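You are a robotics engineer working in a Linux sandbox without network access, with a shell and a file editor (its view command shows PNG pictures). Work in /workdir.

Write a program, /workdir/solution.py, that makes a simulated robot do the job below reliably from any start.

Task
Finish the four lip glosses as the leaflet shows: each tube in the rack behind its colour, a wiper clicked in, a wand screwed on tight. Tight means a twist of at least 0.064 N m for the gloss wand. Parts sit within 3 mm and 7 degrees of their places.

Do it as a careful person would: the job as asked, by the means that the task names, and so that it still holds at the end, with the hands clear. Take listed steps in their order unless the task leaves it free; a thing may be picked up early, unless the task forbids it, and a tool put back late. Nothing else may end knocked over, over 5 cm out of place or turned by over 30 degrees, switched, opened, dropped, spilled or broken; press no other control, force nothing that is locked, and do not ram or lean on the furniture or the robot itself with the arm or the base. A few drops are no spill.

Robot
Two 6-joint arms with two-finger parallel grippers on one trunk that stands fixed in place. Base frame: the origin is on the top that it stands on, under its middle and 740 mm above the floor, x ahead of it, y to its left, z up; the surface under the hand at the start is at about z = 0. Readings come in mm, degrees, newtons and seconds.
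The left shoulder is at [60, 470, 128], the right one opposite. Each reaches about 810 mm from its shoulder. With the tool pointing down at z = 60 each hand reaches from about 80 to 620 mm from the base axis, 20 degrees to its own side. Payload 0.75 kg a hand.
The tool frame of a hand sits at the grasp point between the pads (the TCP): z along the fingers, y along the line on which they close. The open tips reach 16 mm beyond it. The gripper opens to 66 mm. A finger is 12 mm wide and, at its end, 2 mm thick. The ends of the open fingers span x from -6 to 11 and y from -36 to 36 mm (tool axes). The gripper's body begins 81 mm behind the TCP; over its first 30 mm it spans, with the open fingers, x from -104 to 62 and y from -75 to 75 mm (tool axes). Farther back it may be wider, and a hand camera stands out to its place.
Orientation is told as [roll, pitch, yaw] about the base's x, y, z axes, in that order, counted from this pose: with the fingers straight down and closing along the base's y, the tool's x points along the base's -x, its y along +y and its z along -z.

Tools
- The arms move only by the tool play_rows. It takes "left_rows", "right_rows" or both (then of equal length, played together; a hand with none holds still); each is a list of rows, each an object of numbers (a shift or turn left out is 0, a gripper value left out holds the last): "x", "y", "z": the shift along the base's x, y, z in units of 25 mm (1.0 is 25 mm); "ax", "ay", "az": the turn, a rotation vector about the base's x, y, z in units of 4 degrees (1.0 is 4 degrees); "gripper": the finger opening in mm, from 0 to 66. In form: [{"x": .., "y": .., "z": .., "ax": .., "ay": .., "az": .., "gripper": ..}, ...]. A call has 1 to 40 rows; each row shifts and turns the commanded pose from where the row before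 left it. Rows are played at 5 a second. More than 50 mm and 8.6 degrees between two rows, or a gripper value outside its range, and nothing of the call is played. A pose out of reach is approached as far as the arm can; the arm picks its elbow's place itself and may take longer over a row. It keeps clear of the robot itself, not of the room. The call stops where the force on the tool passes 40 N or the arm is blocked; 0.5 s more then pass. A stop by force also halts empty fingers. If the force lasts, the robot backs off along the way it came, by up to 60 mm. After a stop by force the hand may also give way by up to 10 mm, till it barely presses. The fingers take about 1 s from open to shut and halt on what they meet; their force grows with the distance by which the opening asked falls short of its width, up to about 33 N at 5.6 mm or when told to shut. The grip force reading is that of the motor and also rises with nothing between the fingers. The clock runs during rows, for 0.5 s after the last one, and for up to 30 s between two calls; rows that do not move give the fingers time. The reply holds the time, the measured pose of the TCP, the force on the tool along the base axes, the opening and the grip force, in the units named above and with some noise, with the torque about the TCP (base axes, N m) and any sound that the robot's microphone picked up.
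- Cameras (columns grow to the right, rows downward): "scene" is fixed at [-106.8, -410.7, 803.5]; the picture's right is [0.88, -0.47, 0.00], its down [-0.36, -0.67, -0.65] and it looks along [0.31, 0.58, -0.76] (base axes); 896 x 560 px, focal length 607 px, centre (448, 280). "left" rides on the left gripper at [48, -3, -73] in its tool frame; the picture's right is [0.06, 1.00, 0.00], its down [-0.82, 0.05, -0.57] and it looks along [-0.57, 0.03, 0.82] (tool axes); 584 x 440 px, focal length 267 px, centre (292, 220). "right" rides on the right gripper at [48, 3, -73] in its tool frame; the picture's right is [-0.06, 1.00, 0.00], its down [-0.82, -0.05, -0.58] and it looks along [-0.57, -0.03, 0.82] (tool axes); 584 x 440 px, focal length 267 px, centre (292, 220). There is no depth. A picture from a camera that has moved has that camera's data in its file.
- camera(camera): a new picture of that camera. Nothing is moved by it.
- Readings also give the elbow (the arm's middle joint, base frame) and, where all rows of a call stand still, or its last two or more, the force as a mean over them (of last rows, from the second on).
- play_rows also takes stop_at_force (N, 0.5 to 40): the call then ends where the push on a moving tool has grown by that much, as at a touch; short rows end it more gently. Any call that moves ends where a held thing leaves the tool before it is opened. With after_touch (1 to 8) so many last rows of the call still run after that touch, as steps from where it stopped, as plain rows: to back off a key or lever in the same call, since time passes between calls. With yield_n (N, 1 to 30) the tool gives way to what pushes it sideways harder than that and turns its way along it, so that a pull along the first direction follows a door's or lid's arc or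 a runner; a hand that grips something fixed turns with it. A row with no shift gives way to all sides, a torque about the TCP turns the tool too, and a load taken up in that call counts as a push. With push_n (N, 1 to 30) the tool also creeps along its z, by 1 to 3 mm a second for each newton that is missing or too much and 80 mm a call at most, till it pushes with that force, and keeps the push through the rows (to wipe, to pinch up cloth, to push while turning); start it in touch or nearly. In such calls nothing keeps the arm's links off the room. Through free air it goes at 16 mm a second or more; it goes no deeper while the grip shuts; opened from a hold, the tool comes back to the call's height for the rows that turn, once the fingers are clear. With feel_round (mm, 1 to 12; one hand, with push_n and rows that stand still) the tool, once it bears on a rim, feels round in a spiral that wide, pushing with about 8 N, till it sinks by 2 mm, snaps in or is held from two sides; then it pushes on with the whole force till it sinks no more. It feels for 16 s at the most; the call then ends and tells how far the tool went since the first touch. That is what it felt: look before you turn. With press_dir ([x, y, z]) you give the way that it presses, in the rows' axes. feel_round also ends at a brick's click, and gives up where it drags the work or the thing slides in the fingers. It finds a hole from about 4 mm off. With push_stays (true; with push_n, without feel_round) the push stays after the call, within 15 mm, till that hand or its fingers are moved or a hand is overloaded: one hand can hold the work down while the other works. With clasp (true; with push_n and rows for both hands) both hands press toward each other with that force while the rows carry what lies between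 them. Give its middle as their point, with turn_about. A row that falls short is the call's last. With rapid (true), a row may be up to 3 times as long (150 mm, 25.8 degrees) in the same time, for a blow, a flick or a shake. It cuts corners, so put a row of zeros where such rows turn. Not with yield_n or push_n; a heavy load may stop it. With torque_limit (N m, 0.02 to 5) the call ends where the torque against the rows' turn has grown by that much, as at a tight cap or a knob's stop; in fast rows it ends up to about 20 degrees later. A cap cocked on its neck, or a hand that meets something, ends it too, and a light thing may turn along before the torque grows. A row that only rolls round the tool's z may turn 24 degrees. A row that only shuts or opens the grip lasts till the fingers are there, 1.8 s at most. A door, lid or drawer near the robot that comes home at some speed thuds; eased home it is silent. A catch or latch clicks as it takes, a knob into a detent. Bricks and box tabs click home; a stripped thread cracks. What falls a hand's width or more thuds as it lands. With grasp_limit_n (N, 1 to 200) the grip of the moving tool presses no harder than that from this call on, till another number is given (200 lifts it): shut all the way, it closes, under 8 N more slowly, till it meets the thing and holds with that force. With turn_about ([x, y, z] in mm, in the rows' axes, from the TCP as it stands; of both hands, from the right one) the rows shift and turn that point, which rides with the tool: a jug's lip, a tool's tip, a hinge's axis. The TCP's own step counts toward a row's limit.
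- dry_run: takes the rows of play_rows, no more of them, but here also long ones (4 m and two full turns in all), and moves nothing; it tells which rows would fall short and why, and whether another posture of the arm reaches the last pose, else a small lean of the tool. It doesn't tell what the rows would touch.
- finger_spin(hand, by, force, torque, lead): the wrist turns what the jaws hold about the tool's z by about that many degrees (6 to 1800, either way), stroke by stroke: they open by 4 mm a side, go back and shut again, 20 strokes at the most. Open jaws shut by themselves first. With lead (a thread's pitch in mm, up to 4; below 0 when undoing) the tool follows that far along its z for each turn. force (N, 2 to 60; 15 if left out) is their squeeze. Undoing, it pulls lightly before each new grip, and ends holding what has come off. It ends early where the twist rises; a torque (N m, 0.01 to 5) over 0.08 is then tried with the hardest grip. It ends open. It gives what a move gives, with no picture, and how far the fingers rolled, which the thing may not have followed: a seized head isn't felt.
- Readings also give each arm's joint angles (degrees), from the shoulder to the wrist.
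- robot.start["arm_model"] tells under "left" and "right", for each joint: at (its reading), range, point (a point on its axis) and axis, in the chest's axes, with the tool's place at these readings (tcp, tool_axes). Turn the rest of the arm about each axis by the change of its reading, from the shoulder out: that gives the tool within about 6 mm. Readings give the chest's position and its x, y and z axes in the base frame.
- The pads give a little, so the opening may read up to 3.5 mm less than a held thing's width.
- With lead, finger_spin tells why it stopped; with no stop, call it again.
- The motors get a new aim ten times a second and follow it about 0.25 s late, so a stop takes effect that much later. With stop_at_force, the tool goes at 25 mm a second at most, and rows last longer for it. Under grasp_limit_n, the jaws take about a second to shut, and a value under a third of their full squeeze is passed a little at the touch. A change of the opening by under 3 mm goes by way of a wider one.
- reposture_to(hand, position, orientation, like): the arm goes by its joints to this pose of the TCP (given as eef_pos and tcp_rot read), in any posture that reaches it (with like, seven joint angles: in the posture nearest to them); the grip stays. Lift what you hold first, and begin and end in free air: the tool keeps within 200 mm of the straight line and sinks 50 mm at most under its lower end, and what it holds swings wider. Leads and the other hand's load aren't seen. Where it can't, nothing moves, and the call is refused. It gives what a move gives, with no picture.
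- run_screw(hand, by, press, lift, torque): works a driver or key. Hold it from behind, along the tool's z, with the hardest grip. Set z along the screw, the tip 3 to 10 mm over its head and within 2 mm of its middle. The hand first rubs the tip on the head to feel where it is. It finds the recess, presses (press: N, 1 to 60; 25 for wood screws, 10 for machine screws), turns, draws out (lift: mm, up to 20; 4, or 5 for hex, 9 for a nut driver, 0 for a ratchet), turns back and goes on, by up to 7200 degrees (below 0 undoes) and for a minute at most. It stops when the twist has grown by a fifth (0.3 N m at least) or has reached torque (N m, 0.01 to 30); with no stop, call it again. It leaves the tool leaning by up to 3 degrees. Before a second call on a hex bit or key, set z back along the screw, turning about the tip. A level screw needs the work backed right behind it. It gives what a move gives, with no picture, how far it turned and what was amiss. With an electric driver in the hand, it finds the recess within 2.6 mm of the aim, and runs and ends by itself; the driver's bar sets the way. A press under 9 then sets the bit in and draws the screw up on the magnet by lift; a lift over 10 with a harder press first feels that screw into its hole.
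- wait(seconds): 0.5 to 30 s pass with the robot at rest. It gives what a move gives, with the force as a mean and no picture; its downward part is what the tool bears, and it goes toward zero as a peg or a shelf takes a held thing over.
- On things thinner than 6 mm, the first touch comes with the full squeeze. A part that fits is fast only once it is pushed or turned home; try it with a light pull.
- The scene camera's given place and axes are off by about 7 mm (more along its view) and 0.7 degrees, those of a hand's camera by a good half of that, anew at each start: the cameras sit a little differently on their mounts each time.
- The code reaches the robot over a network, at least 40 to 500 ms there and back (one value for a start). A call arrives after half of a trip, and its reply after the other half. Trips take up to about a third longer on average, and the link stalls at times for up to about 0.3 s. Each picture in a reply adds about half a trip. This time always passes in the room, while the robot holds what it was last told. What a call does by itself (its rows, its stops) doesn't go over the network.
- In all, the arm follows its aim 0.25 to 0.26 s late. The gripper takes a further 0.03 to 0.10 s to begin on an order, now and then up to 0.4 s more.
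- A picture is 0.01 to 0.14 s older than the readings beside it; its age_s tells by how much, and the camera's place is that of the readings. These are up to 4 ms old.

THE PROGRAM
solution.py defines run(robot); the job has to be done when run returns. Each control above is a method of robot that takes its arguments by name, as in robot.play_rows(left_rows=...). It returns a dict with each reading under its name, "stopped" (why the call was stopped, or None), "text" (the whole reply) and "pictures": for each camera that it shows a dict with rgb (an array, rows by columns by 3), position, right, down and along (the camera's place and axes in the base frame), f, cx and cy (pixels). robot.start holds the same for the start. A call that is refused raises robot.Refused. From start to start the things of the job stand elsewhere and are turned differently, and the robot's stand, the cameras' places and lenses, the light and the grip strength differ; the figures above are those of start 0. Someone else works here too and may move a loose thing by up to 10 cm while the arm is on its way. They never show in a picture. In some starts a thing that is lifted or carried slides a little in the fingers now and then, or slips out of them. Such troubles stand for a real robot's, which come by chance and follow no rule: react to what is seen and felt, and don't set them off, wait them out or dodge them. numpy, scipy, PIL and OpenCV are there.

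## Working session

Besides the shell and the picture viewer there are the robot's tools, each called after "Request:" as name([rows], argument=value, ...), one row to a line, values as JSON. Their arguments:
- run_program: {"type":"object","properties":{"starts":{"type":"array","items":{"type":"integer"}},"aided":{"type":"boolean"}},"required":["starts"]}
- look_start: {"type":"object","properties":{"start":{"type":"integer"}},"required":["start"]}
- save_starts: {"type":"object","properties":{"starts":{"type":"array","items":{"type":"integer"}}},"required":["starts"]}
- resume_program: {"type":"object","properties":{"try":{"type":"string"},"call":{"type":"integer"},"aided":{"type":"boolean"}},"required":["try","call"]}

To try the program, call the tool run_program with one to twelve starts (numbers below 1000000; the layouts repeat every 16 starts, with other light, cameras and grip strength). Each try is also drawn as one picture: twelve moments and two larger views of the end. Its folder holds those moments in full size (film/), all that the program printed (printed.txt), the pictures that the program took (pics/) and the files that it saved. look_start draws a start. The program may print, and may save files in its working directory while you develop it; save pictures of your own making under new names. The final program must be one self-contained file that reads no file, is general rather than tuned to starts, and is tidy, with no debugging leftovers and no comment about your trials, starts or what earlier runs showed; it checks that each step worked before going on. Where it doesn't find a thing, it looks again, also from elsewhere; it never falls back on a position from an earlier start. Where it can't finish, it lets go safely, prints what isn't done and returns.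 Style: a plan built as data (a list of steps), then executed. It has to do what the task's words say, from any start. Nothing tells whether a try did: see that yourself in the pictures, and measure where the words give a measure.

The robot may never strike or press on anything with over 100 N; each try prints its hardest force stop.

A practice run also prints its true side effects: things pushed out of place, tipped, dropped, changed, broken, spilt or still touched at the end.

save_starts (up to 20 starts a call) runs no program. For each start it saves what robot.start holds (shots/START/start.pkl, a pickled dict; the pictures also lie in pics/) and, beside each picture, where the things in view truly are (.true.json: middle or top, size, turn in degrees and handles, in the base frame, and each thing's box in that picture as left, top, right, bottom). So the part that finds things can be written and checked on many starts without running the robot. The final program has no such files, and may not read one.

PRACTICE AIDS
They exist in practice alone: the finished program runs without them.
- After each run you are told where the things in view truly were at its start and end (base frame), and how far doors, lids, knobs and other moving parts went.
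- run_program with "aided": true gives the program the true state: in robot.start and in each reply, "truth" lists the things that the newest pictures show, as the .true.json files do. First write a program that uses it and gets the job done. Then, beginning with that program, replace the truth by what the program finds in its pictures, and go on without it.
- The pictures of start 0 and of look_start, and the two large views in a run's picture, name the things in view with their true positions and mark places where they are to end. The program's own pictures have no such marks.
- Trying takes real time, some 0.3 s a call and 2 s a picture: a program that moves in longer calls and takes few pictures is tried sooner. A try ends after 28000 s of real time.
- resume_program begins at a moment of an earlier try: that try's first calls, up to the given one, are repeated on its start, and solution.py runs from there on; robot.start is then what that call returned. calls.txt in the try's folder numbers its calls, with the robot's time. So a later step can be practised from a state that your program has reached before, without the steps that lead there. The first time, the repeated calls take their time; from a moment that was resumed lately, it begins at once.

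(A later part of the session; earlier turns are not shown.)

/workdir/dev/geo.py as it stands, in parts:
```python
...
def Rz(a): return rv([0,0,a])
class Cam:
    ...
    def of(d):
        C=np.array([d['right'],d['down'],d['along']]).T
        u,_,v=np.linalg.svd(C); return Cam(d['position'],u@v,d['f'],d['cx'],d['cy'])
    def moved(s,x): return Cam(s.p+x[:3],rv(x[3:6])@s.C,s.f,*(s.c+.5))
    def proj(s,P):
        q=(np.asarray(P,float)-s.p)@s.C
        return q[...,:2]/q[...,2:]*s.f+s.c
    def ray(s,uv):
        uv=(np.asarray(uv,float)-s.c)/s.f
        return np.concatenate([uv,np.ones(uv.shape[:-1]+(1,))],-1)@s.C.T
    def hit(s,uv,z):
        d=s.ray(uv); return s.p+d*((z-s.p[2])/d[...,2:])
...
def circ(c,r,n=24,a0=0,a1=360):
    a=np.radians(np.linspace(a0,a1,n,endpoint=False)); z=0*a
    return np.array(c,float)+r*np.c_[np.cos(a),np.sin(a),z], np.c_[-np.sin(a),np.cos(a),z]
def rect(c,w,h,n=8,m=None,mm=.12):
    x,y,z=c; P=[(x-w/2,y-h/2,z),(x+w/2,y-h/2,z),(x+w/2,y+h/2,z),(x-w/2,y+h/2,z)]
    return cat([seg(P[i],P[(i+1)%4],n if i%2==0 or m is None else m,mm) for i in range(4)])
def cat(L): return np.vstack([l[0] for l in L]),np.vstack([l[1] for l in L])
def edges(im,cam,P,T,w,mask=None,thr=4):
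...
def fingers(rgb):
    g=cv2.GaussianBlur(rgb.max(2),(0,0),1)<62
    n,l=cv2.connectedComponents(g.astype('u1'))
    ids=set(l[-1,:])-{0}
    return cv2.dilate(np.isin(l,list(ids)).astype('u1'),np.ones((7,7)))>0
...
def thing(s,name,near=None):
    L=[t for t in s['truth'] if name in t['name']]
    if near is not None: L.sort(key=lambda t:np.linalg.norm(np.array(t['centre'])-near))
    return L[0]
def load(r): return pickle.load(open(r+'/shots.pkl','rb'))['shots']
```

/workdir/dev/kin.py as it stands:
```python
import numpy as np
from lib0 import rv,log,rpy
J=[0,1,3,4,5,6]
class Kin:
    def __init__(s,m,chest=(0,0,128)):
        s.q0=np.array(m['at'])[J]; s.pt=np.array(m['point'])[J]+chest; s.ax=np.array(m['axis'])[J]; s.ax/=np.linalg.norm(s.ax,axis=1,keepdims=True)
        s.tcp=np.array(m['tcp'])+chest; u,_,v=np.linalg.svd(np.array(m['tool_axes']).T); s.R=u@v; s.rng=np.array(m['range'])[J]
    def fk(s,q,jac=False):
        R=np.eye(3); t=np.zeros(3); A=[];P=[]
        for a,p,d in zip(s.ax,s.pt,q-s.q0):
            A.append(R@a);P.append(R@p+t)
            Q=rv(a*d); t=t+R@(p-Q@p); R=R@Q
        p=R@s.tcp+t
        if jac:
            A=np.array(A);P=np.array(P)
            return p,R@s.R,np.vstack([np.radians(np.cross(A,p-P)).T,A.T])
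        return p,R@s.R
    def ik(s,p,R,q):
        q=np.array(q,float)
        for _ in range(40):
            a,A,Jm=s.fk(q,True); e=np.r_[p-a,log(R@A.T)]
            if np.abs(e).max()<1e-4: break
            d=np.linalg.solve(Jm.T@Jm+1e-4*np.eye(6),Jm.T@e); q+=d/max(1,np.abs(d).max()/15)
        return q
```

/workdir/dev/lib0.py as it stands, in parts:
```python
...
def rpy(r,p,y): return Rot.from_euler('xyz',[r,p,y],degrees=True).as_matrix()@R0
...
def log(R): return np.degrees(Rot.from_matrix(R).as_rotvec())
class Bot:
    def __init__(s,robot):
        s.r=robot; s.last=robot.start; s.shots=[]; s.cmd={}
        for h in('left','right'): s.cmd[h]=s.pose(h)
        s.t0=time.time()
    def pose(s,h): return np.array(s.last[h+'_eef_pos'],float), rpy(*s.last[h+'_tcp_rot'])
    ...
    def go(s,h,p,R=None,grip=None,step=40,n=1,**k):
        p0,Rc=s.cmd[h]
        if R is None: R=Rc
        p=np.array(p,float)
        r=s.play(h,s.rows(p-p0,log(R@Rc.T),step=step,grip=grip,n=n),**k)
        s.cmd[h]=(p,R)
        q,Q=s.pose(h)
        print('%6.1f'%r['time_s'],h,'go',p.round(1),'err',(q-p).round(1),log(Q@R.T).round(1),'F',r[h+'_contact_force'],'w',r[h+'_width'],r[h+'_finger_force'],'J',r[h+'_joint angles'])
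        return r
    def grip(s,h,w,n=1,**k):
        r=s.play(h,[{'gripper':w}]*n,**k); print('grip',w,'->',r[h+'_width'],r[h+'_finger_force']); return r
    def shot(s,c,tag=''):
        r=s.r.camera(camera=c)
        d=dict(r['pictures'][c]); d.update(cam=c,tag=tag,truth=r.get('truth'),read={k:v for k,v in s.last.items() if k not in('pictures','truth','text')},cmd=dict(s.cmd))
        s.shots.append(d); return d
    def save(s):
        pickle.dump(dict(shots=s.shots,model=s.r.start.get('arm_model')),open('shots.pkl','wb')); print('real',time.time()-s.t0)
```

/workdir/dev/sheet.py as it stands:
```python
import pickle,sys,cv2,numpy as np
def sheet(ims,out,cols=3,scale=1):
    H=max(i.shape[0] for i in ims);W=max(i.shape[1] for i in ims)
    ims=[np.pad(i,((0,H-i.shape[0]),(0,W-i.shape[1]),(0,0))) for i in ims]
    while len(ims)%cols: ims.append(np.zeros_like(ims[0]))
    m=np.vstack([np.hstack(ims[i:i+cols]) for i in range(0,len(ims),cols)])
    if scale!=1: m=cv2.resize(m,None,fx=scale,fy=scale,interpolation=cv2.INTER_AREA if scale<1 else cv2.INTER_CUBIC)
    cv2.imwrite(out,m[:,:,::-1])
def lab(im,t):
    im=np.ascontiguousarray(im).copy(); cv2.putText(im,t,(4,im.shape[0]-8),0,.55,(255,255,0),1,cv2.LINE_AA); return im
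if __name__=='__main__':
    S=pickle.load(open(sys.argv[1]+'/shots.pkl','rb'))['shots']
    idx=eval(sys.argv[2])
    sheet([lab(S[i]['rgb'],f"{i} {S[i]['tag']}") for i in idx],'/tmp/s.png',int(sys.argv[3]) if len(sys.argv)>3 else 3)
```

```bash
cd /workdir; python3 - <<'EOF'
s=open('dev/lib0.py').read()
s=s.replace("s.shots=[];","s.shots=[]; s.logs=[];")
s=s.replace("        q,Q=s.pose(h)\n","        q,Q=s.pose(h); s.logs.append(dict(h=h,cmd=(p,R),read={k:v for k,v in r.items() if k not in('pictures','truth','text')}))\n")
s=s.replace("dict(shots=s.shots,","dict(shots=s.shots,logs=s.logs,")
open('dev/lib0.py','w').write(s)
EOF
cat > solution.py <<'EOF'
import sys; sys.path.insert(0,'/workdir/dev')
from lib0 import *
from kin import *
def run(robot):
    b=Bot(robot); rng=np.random.default_rng(1)
    truth=robot.start['truth']
    try:
        for h,o,sg in(('left','right',1),('right','left',-1)):
            b.go(o,[250,-sg*380,260],rpy(0,0,0))
            K=Kin(robot.start['arm_model'][h])
            n=0
            while n<18:
                rack=[t for t in truth if 'rack' in t['name']][0]['centre']
                R=Rot.from_euler('z',-sg*rng.uniform(-20,120),degrees=True).as_matrix()@rpy(rng.uniform(-12,12),rng.uniform(-30,30),0)
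                along=R@np.array([-.57,0,.82]); dn=R@np.array([-.82,0,-.57])
                d=along-dn*rng.uniform(.25,.45); d/=np.linalg.norm(d)
                cam=np.array(rack)+[0,0,13]-d*rng.uniform(160,270)
                p=cam-R@[48,0,-73]
                q0=np.array(b.last[h+'_joint angles'])[J]; q=K.ik(p,R,q0)
                if np.linalg.norm(K.fk(q)[0]-p)>.1 or q[2]<15 or p[2]<120 or p[0]>400 or p[0]<130 or abs(q[5])>165 or abs(q[3])>80 or not 15<q[4]<120: continue
                b.go(h,p,R); b.go(h,p,R,n=3)
                truth=b.shot(h,str(n))['truth']; n+=1
                b.go(h,p,R,n=1)
            base=np.array([290,sg*120,160.])
            b.go(h,base,rpy(0,0,0))
            for i in range(16):
                b.go(h,b.cmd[h][0]+rng.normal(size=3)*(2 if i%4 else 8)); 
                if i%2: b.go(h,b.cmd[h][0],n=4)
            for d in(-1,1):
                for i in range(8): b.go(h,b.cmd[h][0]+[0,0,3*d])
            b.grip(h,0); b.shot(h,'closed'); b.grip(h,30); b.shot(h,'30'); b.grip(h,66)
    finally: b.save()
EOF
```

```text
(no output)
```

Request:
run_program(starts=[7,3], aided=true)

```text
start 7: the program ran to its end; ended at 236 s after 238 calls; force stops 0; side effects: none; picture: runs/005_start7/film.png
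truly, at the start (base frame, mm): filling rack middle [269.0, 8.0, 14.0], turned -92.0 degrees; pink gloss tube middle [346.0, 289.0, 35.0], turned -83.0 degrees; orange gloss tube middle [333.0, 396.0, 35.0], turned -83.0 degrees; red gloss tube middle [353.0, 235.0, 35.0], turned -83.0 degrees; purple gloss tube middle [339.0, 343.0, 35.0], turned -83.0 degrees; white wiper middle [236.0, 410.0, 12.0], turned 16.0 degrees; gloss wand middle [270.0, -185.0, 52.0], turned 87.0 degrees; white wiper middle [240.0, 330.0, 21.0], turned 97.0 degrees; gloss wand middle [255.0, -242.0, 17.0], turned 88.0 degrees; white wiper middle [247.0, 277.0, 21.0], turned 97.0 degrees; gloss wand middle [265.0, -293.0, 52.0], turned 87.0 degrees; white wiper middle [253.0, 223.0, 21.0], turned 97.0 degrees; gloss wand middle [262.0, -347.0, 52.0], turned 87.0 degrees; wand tray middle [286.0, -267.0, 28.0], turned -93.0 degrees; tube tray middle [298.0, 310.0, 11.0], turned -83.0 degrees; gloss leaflet middle [570.0, -86.0, 133.0], turned -92.0 degrees
truly, at the end (base frame, mm): filling rack middle [269.0, 8.0, 14.0], turned -92.0 degrees; pink gloss tube middle [346.0, 289.0, 35.0], turned -83.0 degrees; orange gloss tube middle [333.0, 396.0, 35.0], turned -83.0 degrees; red gloss tube middle [353.0, 235.0, 35.0], turned -83.0 degrees; purple gloss tube middle [339.0, 343.0, 35.0], turned -83.0 degrees; white wiper middle [236.0, 410.0, 12.0], turned 16.0 degrees; gloss wand middle [270.0, -185.0, 52.0], turned 87.0 degrees; white wiper middle [240.0, 330.0, 21.0], turned 97.0 degrees; gloss wand middle [255.0, -242.0, 17.0], turned 88.0 degrees; white wiper middle [247.0, 277.0, 21.0], turned 97.0 degrees; gloss wand middle [265.0, -293.0, 52.0], turned 87.0 degrees; white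 wiper middle [253.0, 223.0, 21.0], turned 97.0 degrees; gloss wand middle [262.0, -347.0, 52.0], turned 87.0 degrees; wand tray middle [286.0, -267.0, 28.0], turned -93.0 degrees; gloss leaflet middle [570.0, -86.0, 133.0], turned -92.0 degrees; tube tray middle [298.0, 310.0, 11.0], turned -83.0 degrees
5 right go [ 319.5 -147.9  158.3] err [-1.4 -0.1  0.2] [ 0.1 -0.5 -0.3] F [2.1, 3.7, 2.1] w 65.9 0.1 J [51.4, 11.1, 0.0, 89.0, -0.3, 79.6, 51.8]
 221.3 right go [ 319.5 -147.9  155.3] err [-1.5 -0.4  1.4] [ 0.1 -0.5 -0.3] F [2.8, 4.5, 2.8] w 65.9 0.2 J [51.4, 11.1, 0.0, 89.4, -0.3, 79.1, 51.8]
 222.0 right go [ 319.5 -147.9  152.3] err [-1.7 -0.4  1.8] [ 0.2 -0.6 -0.3] F [1.6, 3.3, 2.1] w 65.9 0.0 J [51.4, 11.1, 0.0, 89.9, -0.3, 78.5, 51.8]
 222.8 right go [ 319.5 -147.9  149.3] err [-2.3 -1.3  1. ] [ 0.1 -0.5 -0.3] F [2.5, 3.0, 2.1] w 65.9 0.1 J [51.4, 11.1, 0.0, 90.7, -0.3, 77.9, 51.8]
 223.6 right go [ 319.5 -147.9  146.3] err [-1.9 -0.6  2.9] [ 0.4 -0.7 -0.3] F [1.4, 2.0, 3.1] w 65.9 0.1 J [51.4, 11.1, 0.0, 90.9, -0.3, 77.4, 51.8]
 224.3 right go [ 319.5 -147.9  143.3] err [-1.9 -0.5  4. ] [ 0.5 -0.8 -0.3] F [0.3, 1.9, 3.3] w 65.9 0.1 J [51.4, 11.1, 0.0, 91.2, -0.3, 76.9, 51.8]
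 225.2 right go [ 319.5 -147.9  140.3] err [-2.3 -1.2  3.9] [ 0.4 -0.7 -0.3] F [1.2, 1.4, 3.0] w 65.9 0.0 J [51.4, 11.1, 0.0, 91.8, -0.3, 76.4, 51.8]
 225.9 right go [ 319.5 -147.9  137.3] err [-2.3 -1.   4.2] [ 0.5 -0.8 -0.3] F [0.6, 1.1, 3.4] w 65.9 0.0 J [51.4, 11.2, 0.0, 92.2, -0.3, 75.7, 51.8]
 226.7 right go [ 319.5 -147.9  140.3] err [-3.  -2.3  0.9] [ 0.2 -0.5 -0.3] F [-2.9, -2.8, 0.3] w 65.9 0.0 J [51.4, 11.2, 0.0, 92.2, -0.3, 76.1, 51.8]
 227.5 right go [ 319.5 -147.9  143.3] err [-4.1 -3.5 -1.9] [-0.3 -0.2 -0.3] F [-4.7, -6.4, -3.4] w 65.9 0.0 J [51.4, 11.2, 0.0, 92.2, -0.3, 76.7, 51.8]
 228.3 right go [ 319.5 -147.9  146.3] err [-4.3 -3.9 -3.3] [-0.4 -0.1 -0.3] F [-4.6, -5.2, -3.0] w 65.9 0.1 J [51.4, 11.2, 0.0, 91.9, -0.3, 77.2, 51.8]
 229.0 right go [ 319.5 -147.9  149.3] err [-4.3 -3.9 -4.6] [-0.5  0.  -0.3] F [-3.7, -4.4, -3.2] w 65.9 0.0 J [51.4, 11.2, 0.0, 91.6, -0.3, 77.7, 51.8]
 229.8 right go [ 319.5 -147.9  152.3] err [-3.8 -3.3 -4.3] [-0.5  0.  -0.3] F [-4.2, -3.7, -3.6] w 65.9 0.0 J [51.4, 11.2, 0.0, 90.9, -0.3, 78.3, 51.8]
 230.6 right go [ 319.5 -147.9  155.3] err [-4.1 -3.7 -6.1] [-0.6  0.1 -0.3] F [-3.2, -3.6, -4.2] w 65.9 0.1 J [51.4, 11.2, 0.0, 90.7, -0.3, 78.7, 51.8]
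 231.4 right go [ 319.5 -147.9  158.3] err [-4.  -3.4 -6.5] [-0.7  0.2 -0.3] F [-3.1, -2.6, -4.3] w 65.9 0.0 J [51.4, 11.2, 0.0, 90.2, -0.3, 79.2, 51.8]
 232.2 right go [ 319.5 -147.9  161.3] err [-3.8 -3.3 -7. ] [-0.8  0.2 -0.3] F [-3.1, -2.8, -4.2] w 65.9 0.2 J [51.4, 11.2, 0.0, 89.7, -0.3, 79.9, 51.8]
grip 0 -> 0.1 25.8
grip 30 -> 30.1 0.1
grip 66 -> 65.8 0.1
real 296.5835163593292

start 3: the program ran to its end; ended at 296 s after 238 calls; force stops 0; side effects: none; picture: runs/005_start3/film.png
truly, at the start (base frame, mm): filling rack middle [297.0, 11.0, 14.0], turned 56.0 degrees; pink gloss tube middle [329.0, 247.0, 35.0], turned -94.0 degrees; orange gloss tube middle [337.0, 355.0, 35.0], turned -94.0 degrees; red gloss tube middle [325.0, 193.0, 35.0], turned -94.0 degrees; purple gloss tube middle [333.0, 301.0, 35.0], turned -94.0 degrees; gloss wand middle [275.0, -164.0, 52.0], turned 90.0 degrees; white wiper middle [233.0, 309.0, 21.0], turned 86.0 degrees; gloss wand middle [275.0, -218.0, 52.0], turned 90.0 degrees; white wiper middle [229.0, 255.0, 21.0], turned 86.0 degrees; gloss wand middle [275.0, -272.0, 52.0], turned 90.0 degrees; white wiper middle [225.0, 201.0, 21.0], turned 86.0 degrees; gloss wand middle [322.0, -381.0, 12.0], turned 92.0 degrees; wand tray middle [295.0, -245.0, 28.0], turned -90.0 degrees; tube tray middle [286.0, 277.0, 11.0], turned -94.0 degrees; gloss leaflet middle [559.0, 17.0, 133.0], turned -90.0 degrees
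truly, at the end (base frame, mm): filling rack middle [297.0, 11.0, 14.0], turned 56.0 degrees; pink gloss tube middle [329.0, 247.0, 35.0], turned -94.0 degrees; orange gloss tube middle [337.0, 355.0, 35.0], turned -94.0 degrees; red gloss tube middle [325.0, 193.0, 35.0], turned -94.0 degrees; purple gloss tube middle [333.0, 301.0, 35.0], turned -94.0 degrees; gloss wand middle [275.0, -164.0, 52.0], turned 90.0 degrees; white wiper middle [233.0, 309.0, 21.0], turned 86.0 degrees; gloss wand middle [275.0, -218.0, 52.0], turned 90.0 degrees; white wiper middle [229.0, 255.0, 21.0], turned 86.0 degrees; gloss wand middle [275.0, -272.0, 52.0], turned 90.0 degrees; white wiper middle [225.0, 201.0, 21.0], turned 86.0 degrees; gloss wand middle [322.0, -381.0, 12.0], turned 92.0 degrees; wand tray middle [295.0, -245.0, 28.0], turned -90.0 degrees; tube tray middle [286.0, 277.0, 11.0], turned -94.0 degrees; gloss leaflet middle [559.0, 17.0, 133.0], turned -90.0 degrees
 66.1 0.2 J [61.2, 13.9, 0.0, 84.6, -0.3, 81.6, 61.2]
 275.8 right go [264.9 -97.6 160.8] err [ 1.3  0.2 -2. ] [-0.2 -0.2 -0. ] F [3.3, 7.3, 2.5] w 66.1 0.1 J [61.2, 13.9, 0.0, 85.1, -0.3, 81.2, 61.2]
 276.8 right go [264.9 -97.6 157.8] err [ 1.  -0.5 -2.4] [-0.2 -0.2 -0.1] F [3.8, 7.6, 2.2] w 66.1 0.0 J [61.2, 13.8, 0.0, 85.7, -0.3, 80.6, 61.2]
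 277.8 right go [264.9 -97.6 154.8] err [ 1.1 -0.3 -1. ] [-0.1 -0.3 -0.1] F [3.7, 6.2, 2.3] w 66.1 0.1 J [61.1, 13.8, 0.0, 86.1, -0.3, 80.0, 61.2]
 278.8 right go [264.9 -97.6 151.8] err [1.4 0.2 0.2] [ 0.1 -0.4 -0.1] F [2.5, 4.5, 2.2] w 66.1 0.1 J [61.1, 13.8, 0.0, 86.4, -0.3, 79.5, 61.2]
 279.8 right go [264.9 -97.6 148.8] err [1.5 0.2 1.5] [ 0.3 -0.5 -0.1] F [1.9, 3.4, 2.1] w 66.1 0.1 J [61.1, 13.8, 0.0, 86.8, -0.3, 78.9, 61.2]
 280.8 right go [264.9 -97.6 145.8] err [1.3 0.  1.5] [ 0.3 -0.5 -0.1] F [1.2, 2.9, 3.6] w 66.1 0.0 J [61.1, 13.8, 0.0, 87.3, -0.3, 78.3, 61.2]
 281.8 right go [264.9 -97.6 142.8] err [1.7 0.3 4.1] [ 0.5 -0.6 -0.1] F [0.3, 1.7, 2.5] w 66.1 0.0 J [61.1, 13.8, 0.0, 87.5, -0.3, 78.1, 61.2]
 282.8 right go [264.9 -97.6 139.8] err [ 1.7 -0.1  4.2] [ 0.6 -0.7 -0.1] F [0.3, 1.7, 2.8] w 66.1 0.0 J [61.1, 13.8, 0.0, 88.0, -0.3, 77.4, 61.2]
 283.8 right go [264.9 -97.6 142.8] err [ 1.1 -0.9  1.4] [ 0.2 -0.5 -0.1] F [-1.4, -2.5, -0.1] w 66.1 0.0 J [61.1, 13.8, 0.0, 88.0, -0.3, 77.8, 61.2]
 284.8 right go [264.9 -97.6 145.8] err [ 0.3 -2.6 -1.7] [-0.2 -0.2 -0.1] F [-2.1, -5.1, -3.2] w 66.1 0.0 J [61.1, 13.8, 0.0, 88.0, -0.3, 78.3, 61.2]
 285.8 right go [264.9 -97.6 148.8] err [-0.4 -3.4 -4.1] [-0.6 -0.1 -0.1] F [-1.9, -4.1, -3.6] w 66.1 0.0 J [61.1, 13.8, 0.0, 87.8, -0.3, 78.8, 61.2]
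 286.8 right go [264.9 -97.6 151.8] err [ 0.1 -2.6 -3.9] [-0.4 -0.1 -0.1] F [-3.5, -5.3, -3.2] w 66.1 0.0 J [61.1, 13.8, 0.0, 87.2, -0.3, 79.3, 61.2]
 287.7 right go [264.9 -97.6 154.8] err [-0.1 -3.1 -4.8] [-0.6  0.  -0.1] F [-2.3, -3.5, -4.4] w 66.1 0.1 J [61.1, 13.8, 0.0, 86.8, -0.3, 79.9, 61.2]
 288.7 right go [264.9 -97.6 157.8] err [-0.  -3.  -5.8] [-0.8  0.  -0.1] F [-1.4, -2.5, -5.1] w 66.1 0.0 J [61.1, 13.8, 0.0, 86.4, -0.3, 80.5, 61.2]
 289.7 right go [264.9 -97.6 160.8] err [-0.  -2.9 -6.1] [-0.8  0.1 -0.1] F [-1.1, -3.0, -3.6] w 66.1 0.1 J [61.1, 13.8, 0.0, 85.9, -0.3, 81.0, 61.2]
 290.7 right go [264.9 -97.6 163.8] err [-0.2 -3.  -7.3] [-0.9  0.1 -0.1] F [-0.3, -2.1, -3.9] w 66.1 0.0 J [61.1, 13.8, 0.0, 85.6, -0.3, 81.5, 61.2]
grip 0 -> 0.2 23.6
grip 30 -> 30.3 0.0
grip 66 -> 65.9 0.1
real 337.4085853099823
```

```bash
cd /workdir; ls -la --time-style=full-iso runs/005_start*/{solution.py,shots.pkl}; python3 -c "
import sys; sys.path.insert(0,'dev')
from geo import *
A=load('runs/005_start7');B=load('runs/005_start3')
sheet([lab(s['rgb'],s['cam']+s['tag']) for s in A[0:18:4]+A[18:19]+A[20:38:4]+A[38:39]+B[0:18:4]+B[18:19]+B[20:38:4]+B[38:39]],'/tmp/s.png',6,.5)"
cat > /tmp/a.py <<'EOF'
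import sys,json; sys.path.insert(0,'/workdir/dev')
from geo import *; from kin import *
import matplotlib
EOF
python3 /tmp/a.py; pip list 2>/dev/null | head -30
```

```text
-rw-r--r-- 1 agent agent 31174987 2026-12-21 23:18:32.114587919 +0000 runs/005_start3/shots.pkl
-rw-r--r-- 1 agent agent     1649 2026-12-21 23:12:50.685466983 +0000 runs/005_start3/solution.py
-rw-r--r-- 1 agent agent 31182060 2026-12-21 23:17:53.170586576 +0000 runs/005_start7/shots.pkl
-rw-r--r-- 1 agent agent     1649 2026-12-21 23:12:51.870576192 +0000 runs/005_start7/solution.pyTraceback (most recent call last):
  File "/tmp/a.py", line 3, in <module>
    import matplotlib
ModuleNotFoundError: No module named 'matplotlib'
```

View /tmp/s.png

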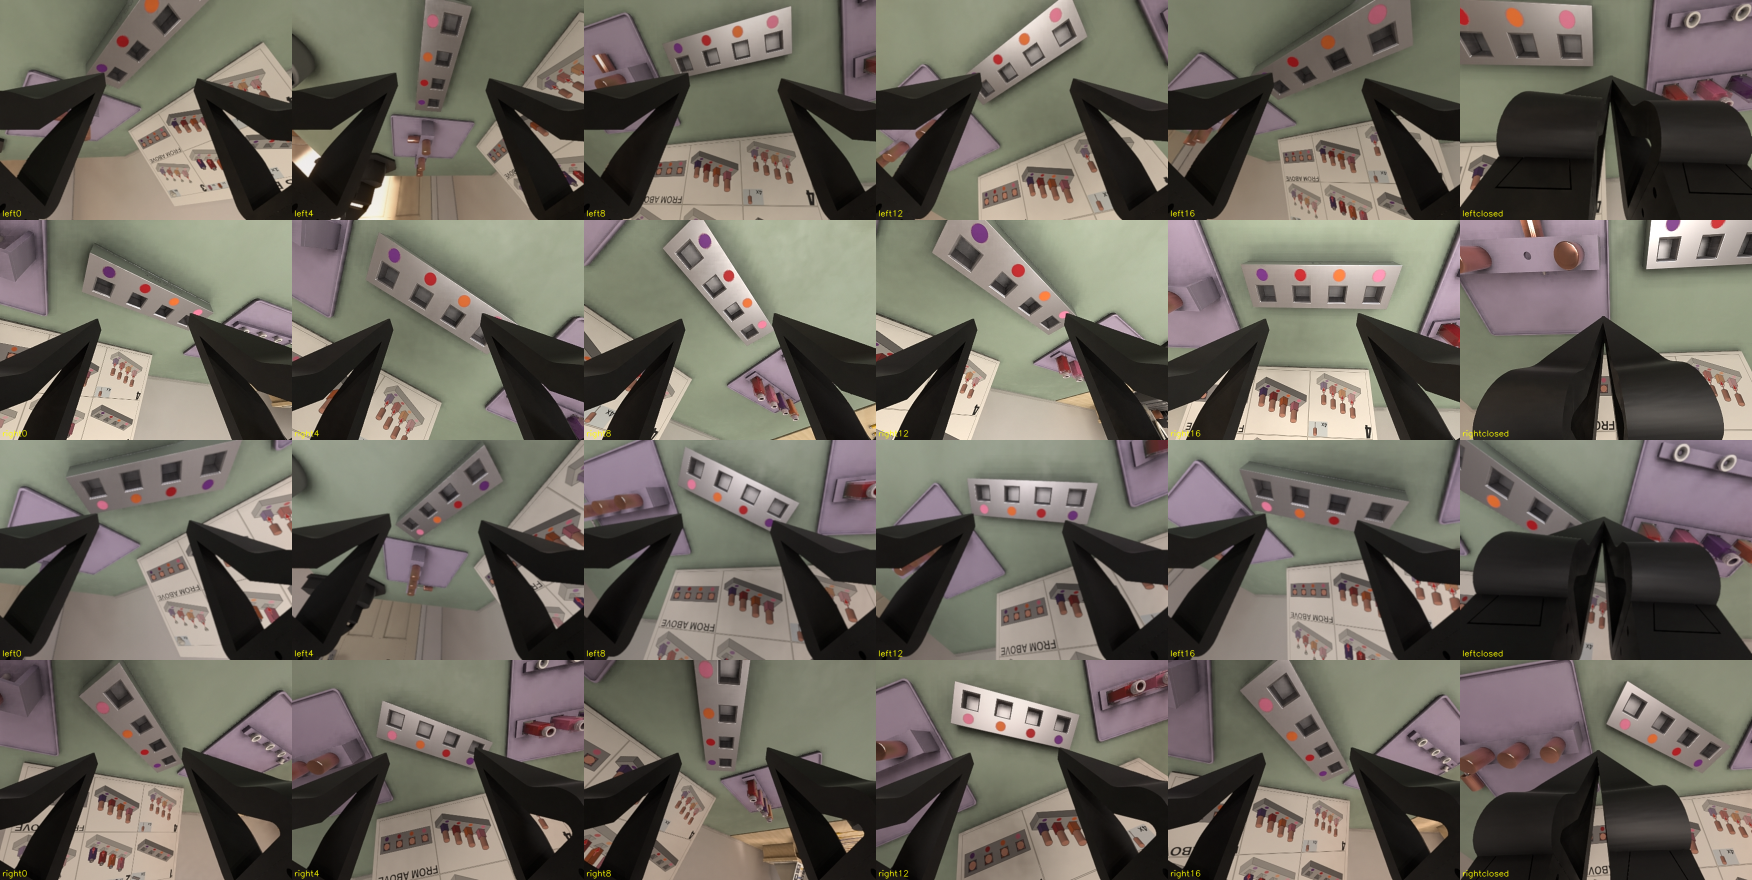

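```bash
cd /workdir; cat > dev/rack0.py <<'EOF'
from geo import *
import itertools
PX=np.array([-78,-26,26,78.])
RM=cat([rect((0,0,27),207.4,61.5,24,8)]+[circ((x,-18.2,27),8,20) for x in PX]+[rect((x,8.8,27),26.9,26.9,6) for x in PX])
def dots(rgb,cam):
    f=cv2.GaussianBlur(rgb.astype('f4'),(0,0),.8)
    w=(np.maximum(f[...,0],f[...,2])-f[...,1])/(f.max(2)+15)
    out=[]
    for c in cv2.findContours((w>.22).astype('u1'),cv2.RETR_LIST,cv2.CHAIN_APPROX_NONE)[0]:
        if len(c)<14: continue
        uv=c[:,0].astype(float)
        if cam.ray(uv)[:,2].max()>-.2: continue
        P=cam.hit(uv,27); m=P.mean(0); r=np.linalg.norm(P-m,axis=1)
        if 5.5<r.mean()<11 and r.std()<.16*r.mean():
            u=cam.proj(m); col=f[int(u[1]+.5),int(u[0]+.5)]
            h=cv2.cvtColor(col[None,None]/255,cv2.COLOR_RGB2HSV)[0,0]
            k=3 if 240<h[0]<315 else 1 if 10<h[0]<60 else 2 if h[1]>.6 else 0
            out.append((k,u,m))
    return out
def fitrack(s):
    t=thing(s,'rack'); R=Rz(t['yaw']); o=np.array(t['centre'])*[1,1,0]
    c=Cam.of(s); c=Cam(R.T@(c.p-o),R.T@c.C)
    D=[d for d in dots(s['rgb'],c) if np.linalg.norm(d[2][:2]-[PX[d[0]],-18])<55]
    if len(D)<2: return None
    K=np.array([[PX[d[0]],-18.2,27] for d in D]); uv=np.array([d[1] for d in D])
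    x=least_squares(lambda x:np.r_[(c.moved(x).proj(K)-uv).ravel(),x[:3]/12,x[3:]/4],np.zeros(6),loss='soft_l1').x
    im=s['rgb'].astype('f4'); m=fingers(s['rgb'])
    for w in(9,7,5,4,3,2,2):
        e,n,ok=edges(im,c.moved(x),*RM,w,m,3)
        r=least_squares(lambda x:((c.moved(x).proj(RM[0])-e)*n).sum(1)[ok],x,loss='cauchy',f_scale=max(.4,w/5)); x=r.x
    k=c.moved(x)
    return Cam(R@k.p+o,R@k.C),np.median(np.abs(r.fun)),(np.abs(r.fun)<.7).sum()
EOF
cat > /tmp/a.py <<'EOF'
import sys,json; sys.path.insert(0,'/workdir/dev')
from rack0 import *; from kin import *
out={}
for run in('005_start7','005_start3'):
    D=pickle.load(open(f'/workdir/runs/{run}/shots.pkl','rb'))
    for s in D['shots']:
        r=fitrack(s)
        if r is None or r[1]>.3: print('fail',s['tag'],r); continue
        h=s['cam']; c=Cam.of(s); R=rpy(*s['read'][h+'_tcp_rot']); p=np.array(s['read'][h+'_eef_pos'])
        out.setdefault((run,h),[]).append(dict(true=r[0],given=c,read=s['read'],cmd=s['cmd'][h],model=D['model'][h]))
        if run.endswith('7'): print(h[0],s['tag'],'%.2f'%r[1],r[2],'dp',r[0].p-c.p,'drot',log(r[0].C@c.C.T),'tool',R.T@log(r[0].C@c.C.T),'mount',R.T@(c.p-p))
pickle.dump(out,open('/tmp/id.pkl','wb'))
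EOF
python3 /tmp/a.py
```

```text
l 0 0.29 83 dp [ -3.01 -14.27   0.11] drot [ 1.83 -5.3  -2.72] tool [-3.93 -2.63  4.06] mount [ 47.9   -2.35 -72.89]
l 1 0.22 123 dp [ -1.7  -12.61   0.74] drot [ 2.6  -3.68 -2.88] tool [-3.33  2.31  3.48] mount [ 48.15  -2.11 -73.35]
fail 2 (<geo.Cam object at 0x7f57dedd5780>, np.float64(0.3254475598647867), np.int64(139))
l 3 0.18 156 dp [-13.57 -10.53  -1.33] drot [ 1.76 -5.52 -0.63] tool [-5.65  1.33  0.53] mount [ 48.37  -2.12 -73.1 ]
l 4 0.24 147 dp [  2.78 -13.24   3.21] drot [ 3.   -2.95 -2.53] tool [-2.71  2.6   3.16] mount [ 48.22  -2.17 -73.46]
l 5 0.20 157 dp [-10.68 -12.03  -4.25] drot [ 2.28 -5.96 -1.09] tool [-6.2  -1.76  0.58] mount [ 47.8   -2.2  -73.23]
l 6 0.19 141 dp [ -0.61 -14.4   -0.44] drot [ 2.02 -3.19 -1.26] tool [-3.81  0.68  0.91] mount [ 48.25  -2.15 -73.21]
l 7 0.18 94 dp [ -6.15 -11.45  -2.16] drot [ 1.7  -5.75 -3.39] tool [-4.69 -0.25  5.05] mount [ 48.05  -2.32 -73.31]
l 8 0.23 192 dp [-4.2  -9.24 -6.7 ] drot [ 2.65 -5.36 -1.7 ] tool [-4.42 -3.94  1.91] mount [ 47.69  -2.49 -73.41]
l 9 0.24 204 dp [ -9.3  -10.08  -6.78] drot [ 2.4  -6.18 -0.93] tool [-4.39 -4.98  0.89] mount [ 47.38  -2.36 -73.44]
fail 10 (<geo.Cam object at 0x7f57dedd5da0>, np.float64(0.381616548870099), np.int64(156))
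l 11 0.29 157 dp [ -0.33 -12.05  -0.4 ] drot [ 2.79 -3.34 -3.  ] tool [-3.58  2.45  3.02] mount [ 48.09  -2.3  -73.28]
l 12 0.24 171 dp [ -5.43 -12.04  -5.43] drot [ 2.68 -5.27 -1.59] tool [-5.6  -2.2   1.18] mount [ 47.78  -2.51 -73.38]
l 13 0.22 107 dp [ -0.91 -12.02  -1.32] drot [ 2.06 -5.07 -2.73] tool [-3.21 -3.59  3.78] mount [ 47.65  -2.15 -73.15]
l 14 0.17 124 dp [  2.89 -10.61  -0.78] drot [ 2.25 -4.32 -2.63] tool [-2.64 -2.87  3.93] mount [ 47.36  -2.44 -73.39]
l 15 0.24 170 dp [ 2.5  -8.67 -3.1 ] drot [ 2.24 -4.34 -2.27] tool [-1.92 -4.28  2.64] mount [ 47.2   -2.52 -73.15]
l 16 0.20 97 dp [  1.09 -10.03  -0.62] drot [ 2.04 -4.17 -3.42] tool [-2.74 -1.73  4.76] mount [ 47.51  -2.07 -73.53]
l 17 0.25 150 dp [-0.6  -9.01 -1.49] drot [ 1.7  -5.13 -2.44] tool [-0.13 -5.33  2.59] mount [ 47.04  -2.79 -72.96]
l closed 0.18 103 dp [-1.02 -9.91 -4.  ] drot [ 3.62 -5.74 -3.21] tool [-3.65 -5.78  3.11] mount [ 47.61  -2.56 -73.11]
l 30 0.18 110 dp [ -1.31 -10.36  -3.83] drot [ 3.75 -5.8  -3.16] tool [-3.77 -5.83  3.07] mount [ 47.48  -2.59 -73.19]
r 0 0.24 160 dp [ 0.   -6.51 -8.7 ] drot [-0.71  2.04 -1.36] tool [0.05 2.12 1.41] mount [ 48.31   4.28 -72.95]
r 1 0.14 218 dp [-5.2  -7.54 -1.11] drot [-0.22  1.64 -0.1 ] tool [-0.73  1.48  0.2 ] mount [ 48.61   4.4  -72.29]
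r 2 0.12 216 dp [-2.59 -2.1  -1.06] drot [-0.2   1.74 -0.27] tool [0.6  1.66 0.15] mount [ 49.4    3.41 -72.4 ]
r 3 0.11 221 dp [  4.28 -12.45  -5.7 ] drot [-0.78  1.97 -0.98] tool [-2.14  0.06  0.93] mount [ 46.46   3.86 -72.77]
r 4 0.14 164 dp [-0.02 -7.24 -2.27] drot [-0.87  2.63 -0.55] tool [-0.66  2.74  0.01] mount [ 48.42   4.44 -72.97]
r 5 0.13 198 dp [-1.09 -1.02 -0.94] drot [-0.13  2.37 -0.5 ] tool [0.64 2.28 0.51] mount [ 49.22   3.31 -72.65]
r 6 0.11 209 dp [ 2.76 -9.07 -5.71] drot [-0.03  2.23 -0.59] tool [-1.73 -0.83  1.28] mount [ 46.67   3.89 -72.07]
r 7 0.15 208 dp [-1.64 -0.74 -1.75] drot [-0.34  2.35 -0.45] tool [0.58 2.26 0.63] mount [ 49.48   3.13 -72.57]
r 8 0.14 206 dp [ -0.93 -10.17  -3.18] drot [-0.33  2.51 -0.61] tool [-1.92  1.64  0.66] mount [ 47.7    4.37 -72.48]
r 9 0.17 204 dp [-2.55 -7.67 -6.47] drot [-0.54  2.14 -0.81] tool [-1.28  1.53  1.25] mount [ 47.84   4.42 -72.81]
r 10 0.17 204 dp [-3.35 -7.15 -5.24] drot [-0.42  2.02 -0.71] tool [-1.32  1.19  1.26] mount [ 47.9    4.6  -72.28]
r 11 0.24 196 dp [ 0.61 -9.28 -7.35] drot [-0.81  2.21 -1.2 ] tool [-1.38  1.75  1.42] mount [ 47.66   4.63 -72.76]
r 12 0.26 186 dp [-0.99 -6.81 -6.69] drot [-0.81  2.23 -1.24] tool [-0.71  2.07  1.55] mount [ 48.05   4.28 -72.91]
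r 13 0.11 211 dp [  2.38 -10.24  -5.48] drot [-0.6   1.96 -0.71] tool [-1.87 -0.06  1.11] mount [ 46.37   3.76 -72.92]
r 14 0.13 197 dp [-2.33 -6.67 -3.09] drot [-0.39  2.47 -0.6 ] tool [-1.    2.25  0.72] mount [ 48.82   4.49 -72.58]
r 15 0.14 223 dp [-5.43 -0.23  1.86] drot [ 0.35  1.42 -0.32] tool [-0.12  1.41  0.48] mount [ 49.06   3.3  -72.1 ]
r 16 0.18 203 dp [-0.29 -2.74 -3.44] drot [-0.52  2.74 -0.81] tool [0.47 2.78 0.69] mount [ 49.21   3.57 -72.88]
r 17 0.17 202 dp [ 1.07 -9.66 -5.54] drot [-1.07  2.37 -1.16] tool [-1.82  1.81  1.23] mount [ 47.62   4.59 -72.6 ]
fail closed None
fail 30 None
fail 3 (<geo.Cam object at 0x7f57dedd77e0>, np.float64(0.3137581576401162), np.int64(128))
fail 7 (<geo.Cam object at 0x7f57dedd7a80>, np.float64(0.3127714223586272), np.int64(124))
fail 14 (<geo.Cam object at 0x7f57dc568050>, np.float64(0.32705268985186664), np.int64(122))
fail 6 (<geo.Cam object at 0x7f57dc5689f0>, np.float64(0.331614674138591), np.int64(163))
```

```bash
cd /workdir; cat > /tmp/a.py <<'EOF'
import sys,json; sys.path.insert(0,'/workdir/dev')
from rack0 import *; from kin import *
D=pickle.load(open('/tmp/id.pkl','rb'))
for (run,h),L in D.items():
    K=Kin(L[0]['model']); 
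    Mc=np.mean([rpy(*l['read'][h+'_tcp_rot']).T@l['given'].C for l in L],0); u,_,v=np.linalg.svd(Mc); Mc=u@v
    Mp=np.array([47.7,-3 if h=='left' else 3,-73])
    Q=np.array([K.ik(np.array(l['read'][h+'_eef_pos']),rpy(*l['read'][h+'_tcp_rot']),np.array(l['read'][h+'_joint angles'])[J]) for l in L])
    QC=np.array([K.ik(*l['cmd'],q) for l,q in zip(L,Q)])
    def grav(q):
        p,R,Jm=K.fk(q,True); w=p-R[:,2]*200; c=p-R[:,2]*130
        sh=K.pt[1]; A=Jm[3:].T
        Jc=Jm[:3]+np.radians(np.cross(A,c-p)).T
        return -Jc[2]*57.3/500
    G=np.array([grav(q) for q in Q])
    print(run,h,Mc.T.ravel().round(4))
    for tgt in('given','true'):
      for name,use in(('off',[0]),('off+grav',[0,1]),('off+lag',[0,2]),('off+grav+lag',[0,1,2])):
        def res(z):
            o=[]
            for l,q,qc,g in zip(L,Q,QC,G):
                lag=qc-q; 
                d=z[:6]+(z[16:22]*g if 1 in use else 0)+(z[22:28]*np.tanh(lag/.3) if 2 in use else 0)
                p,R=K.fk(q+d); cp=p+R@(Mp+z[6:9]); C=R@rv(z[9:12])@Mc
                t=l[tgt]; W=Rz(z[15]) if tgt=='true' else np.eye(3); c0=np.array([280,10,0])
                tp=W@(t.p-c0)+c0+z[12:15]
                # error at a point 150 mm ahead of the camera
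                o.append(np.r_[cp+C[:,2]*150-tp-W@t.C[:,2]*150,log(C@(W@t.C).T)*2])
            return np.r_[np.ravel(o),z[:6]/8,z[6:9]/8,z[9:12]/1,z[12:15]/1.,z[15]/.6,z[16:28]/4]
        r=least_squares(res,np.zeros(28),loss='soft_l1'); e=r.fun[:6*len(L)].reshape(-1,6)
        if tgt=='true' or name=='off': print('  ',tgt,name,'rms',np.sqrt((e**2).mean(0))/[1,1,1,2,2,2],'dq',r.x[:6],'mount',r.x[6:12],'base',r.x[12:16],'\n       g',r.x[16:22],'lag',r.x[22:])
EOF
python3 /tmp/a.py
```

```text
005_start7 left [ 0.06  1.   -0.   -0.82  0.05 -0.58 -0.57  0.04  0.82]
   given off rms [0.11 0.13 0.14 0.04 0.03 0.03] dq [-0.08 -0.01  0.   -0.05 -0.   -0.07] mount [ 0.26  0.04 -0.16  0.04  0.03  0.  ] base [ 0.01 -0.06 -0.04  0.  ] 
       g [0. 0. 0. 0. 0. 0.] lag [0. 0. 0. 0. 0. 0.]
   true off rms [1.59 0.56 1.13 0.41 1.15 0.11] dq [ 1.73  1.15 -1.37 -4.72  1.13 -0.38] mount [-2.38 -2.65 -0.78 -0.07 -0.82  0.04] base [-0.44  3.93 -0.2  -0.16] 
       g [0. 0. 0. 0. 0. 0.] lag [0. 0. 0. 0. 0. 0.]
   true off+grav rms [1.65 0.54 1.01 0.38 1.1  0.11] dq [ 1.88  1.79 -4.37 -4.81  1.1  -0.51] mount [-2.88 -2.51 -0.41 -0.08 -0.68  0.04] base [-0.28  1.6  -0.55 -0.47] 
       g [-0.   -0.4   4.26 -1.01  2.32 -0.  ] lag [0. 0. 0. 0. 0. 0.]
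   true off+lag rms [1.48 0.61 1.06 0.4  1.15 0.14] dq [ 1.69  1.14 -1.44 -4.77  1.09 -0.49] mount [-1.77 -2.43 -0.41 -0.11 -0.72  0.04] base [-0.41  4.16 -0.3  -0.24] 
       g [-0. -0. -0.  0.  0. -0.] lag [ 0.09 -0.03  0.03 -0.1   0.02  0.03]
   true off+grav+lag rms [1.55 0.61 0.94 0.35 1.09 0.14] dq [ 1.88  1.25 -5.67 -4.85  1.1  -0.56] mount [-2.21 -1.88  0.2  -0.24 -0.54  0.03] base [-0.29  1.93 -0.51 -0.51] 
       g [ 0.    0.16  6.14 -1.22  2.47 -0.  ] lag [ 0.07 -0.07 -0.03 -0.17 -0.11 -0.01]
005_start7 right [-0.06  1.    0.   -0.82 -0.05 -0.58 -0.57 -0.03  0.82]
   given off rms [0.15 0.09 0.17 0.05 0.04 0.05] dq [ 0.18 -0.06  0.07 -0.05 -0.09  0.18] mount [-0.04 -0.03  0.36  0.01  0.07  0.  ] base [ 0.06 -0.12  0.06  0.  ] 
       g [0. 0. 0. 0. 0. 0.] lag [0. 0. 0. 0. 0. 0.]
   true off rms [0.45 0.25 0.52 0.17 0.34 0.08] dq [-1.07 -0.2   0.15  1.8   1.27 -0.3 ] mount [ 7.15  1.92  6.42 -0.07  0.27 -0.03] base [-0.32 -0.9   0.01  0.  ] 
       g [0. 0. 0. 0. 0. 0.] lag [0. 0. 0. 0. 0. 0.]
   true off+grav rms [0.44 0.26 0.48 0.18 0.34 0.09] dq [-1.06  0.21 -0.24  1.81  1.32 -0.26] mount [ 7.16  1.99  6.46 -0.05  0.26 -0.03] base [-0.19 -0.4  -0.06 -0.03] 
       g [ 0.   -0.3   0.33  0.13  1.06  0.  ] lag [0. 0. 0. 0. 0. 0.]
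   true off+lag rms [0.41 0.26 0.51 0.17 0.34 0.07] dq [-1.07 -0.22  0.13  1.76  1.25 -0.28] mount [ 7.28  1.94  6.58 -0.08  0.31 -0.03] base [-0.35 -0.97 -0.05 -0.02] 
       g [-0.  0. -0.  0. -0. -0.] lag [ 0.01 -0.   -0.02 -0.03  0.02  0.01]
   true off+grav+lag rms [0.42 0.26 0.47 0.18 0.34 0.08] dq [-1.06  0.2  -0.1   1.77  1.3  -0.24] mount [ 7.24  2.04  6.49 -0.07  0.28 -0.03] base [-0.21 -0.46 -0.09 -0.04] 
       g [-0.   -0.31  0.11 -0.11  0.91  0.  ] lag [ 0.01 -0.   -0.02 -0.01  0.02 -0.  ]
005_start3 left [ 0.06  1.    0.   -0.82  0.05 -0.58 -0.57  0.03  0.82]
   given off rms [0.13 0.14 0.15 0.03 0.03 0.04] dq [-0.03 -0.01 -0.01  0.03 -0.09 -0.03] mount [ 0.38 -0.01 -0.04 -0.06  0.07  0.  ] base [-0.13  0.29 -0.03  0.  ] 
       g [0. 0. 0. 0. 0. 0.] lag [0. 0. 0. 0. 0. 0.]
   true off rms [0.76 0.68 0.74 0.4  0.58 0.12] dq [ 0.27  0.13  0.5   0.42 -1.85  2.22] mount [-5.01  3.33 -8.1   0.58  0.42 -0.07] base [ 0.01  0.15 -0.32 -0.23] 
       g [0. 0. 0. 0. 0. 0.] lag [0. 0. 0. 0. 0. 0.]
   true off+grav rms [0.73 0.63 0.64 0.4  0.53 0.12] dq [ 0.24  0.47  2.21  0.45 -1.96  2.26] mount [-4.78  3.11 -9.34  0.56  0.39 -0.07] base [-0.03  0.17 -0.14 -0.16] 
       g [ 0.   -0.28 -2.7  -2.52 -2.75  0.  ] lag [0. 0. 0. 0. 0. 0.]
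   true off+lag rms [0.74 0.68 0.71 0.4  0.58 0.1 ] dq [ 0.27  0.12  0.52  0.4  -1.86  2.2 ] mount [-5.04  3.12 -8.3   0.63  0.41 -0.07] base [ 0.    0.16 -0.29 -0.23] 
       g [-0. -0. -0.  0.  0.  0.] lag [-0.01 -0.02 -0.05  0.03  0.03  0.05]
   true off+grav+lag rms [0.72 0.61 0.62 0.4  0.53 0.09] dq [ 0.24  0.5   2.31  0.42 -1.96  2.23] mount [-4.86  2.87 -9.53  0.65  0.37 -0.07] base [-0.03  0.18 -0.16 -0.15] 
       g [ 0.   -0.32 -2.8  -2.75 -2.6   0.  ] lag [ 0.   -0.01 -0.03  0.07  0.06  0.09]
005_start3 right [-0.06  1.    0.   -0.82 -0.05 -0.57 -0.57 -0.03  0.82]
   given off rms [0.16 0.18 0.19 0.03 0.03 0.02] dq [ 0.    0.16 -0.19 -0.04  0.08  0.01] mount [ 0.02 -0.09 -0.09 -0.04 -0.02  0.  ] base [-0.45 -0.72 -0.07  0.  ] 
       g [0. 0. 0. 0. 0. 0.] lag [0. 0. 0. 0. 0. 0.]
   true off rms [1.29 1.12 0.8  0.71 0.83 0.09] dq [-1.33 -0.67  0.47  3.52 -0.37  2.8 ] mount [ 4.56  3.88  0.11 -0.79 -0.01 -0.  ] base [ 0.24  1.67  0.39 -0.75] 
       g [0. 0. 0. 0. 0. 0.] lag [0. 0. 0. 0. 0. 0.]
   true off+grav rms [1.35 1.08 0.78 0.71 0.8  0.1 ] dq [-1.38 -0.98  1.69  3.56 -0.38  2.72] mount [ 4.67  3.88  0.19 -0.8  -0.   -0.  ] base [ 0.14  0.82  0.43 -0.74] 
       g [ 0.    0.16 -1.65  1.47 -2.67 -0.  ] lag [0. 0. 0. 0. 0. 0.]
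   true off+lag rms [1.17 1.05 0.85 0.71 0.83 0.13] dq [-1.32 -0.8   0.73  3.52 -0.49  2.46] mount [ 3.99  3.78 -0.16 -0.81  0.07 -0.  ] base [ 0.23  1.2   0.45 -0.49] 
       g [ 0. -0.  0.  0. -0.  0.] lag [-0.16  0.05  0.11 -0.13  0.08 -0.01]
   true off+grav+lag rms [1.21 0.99 0.78 0.71 0.81 0.14] dq [-1.36 -0.65  2.45  3.55 -0.51  2.42] mount [ 4.11  3.83 -0.33 -0.83  0.07 -0.01] base [ 0.15  0.75  0.44 -0.48] 
       g [ 0.   -0.21 -2.6   1.3  -2.13 -0.  ] lag [-0.16  0.07  0.13 -0.13  0.11  0.  ]
```

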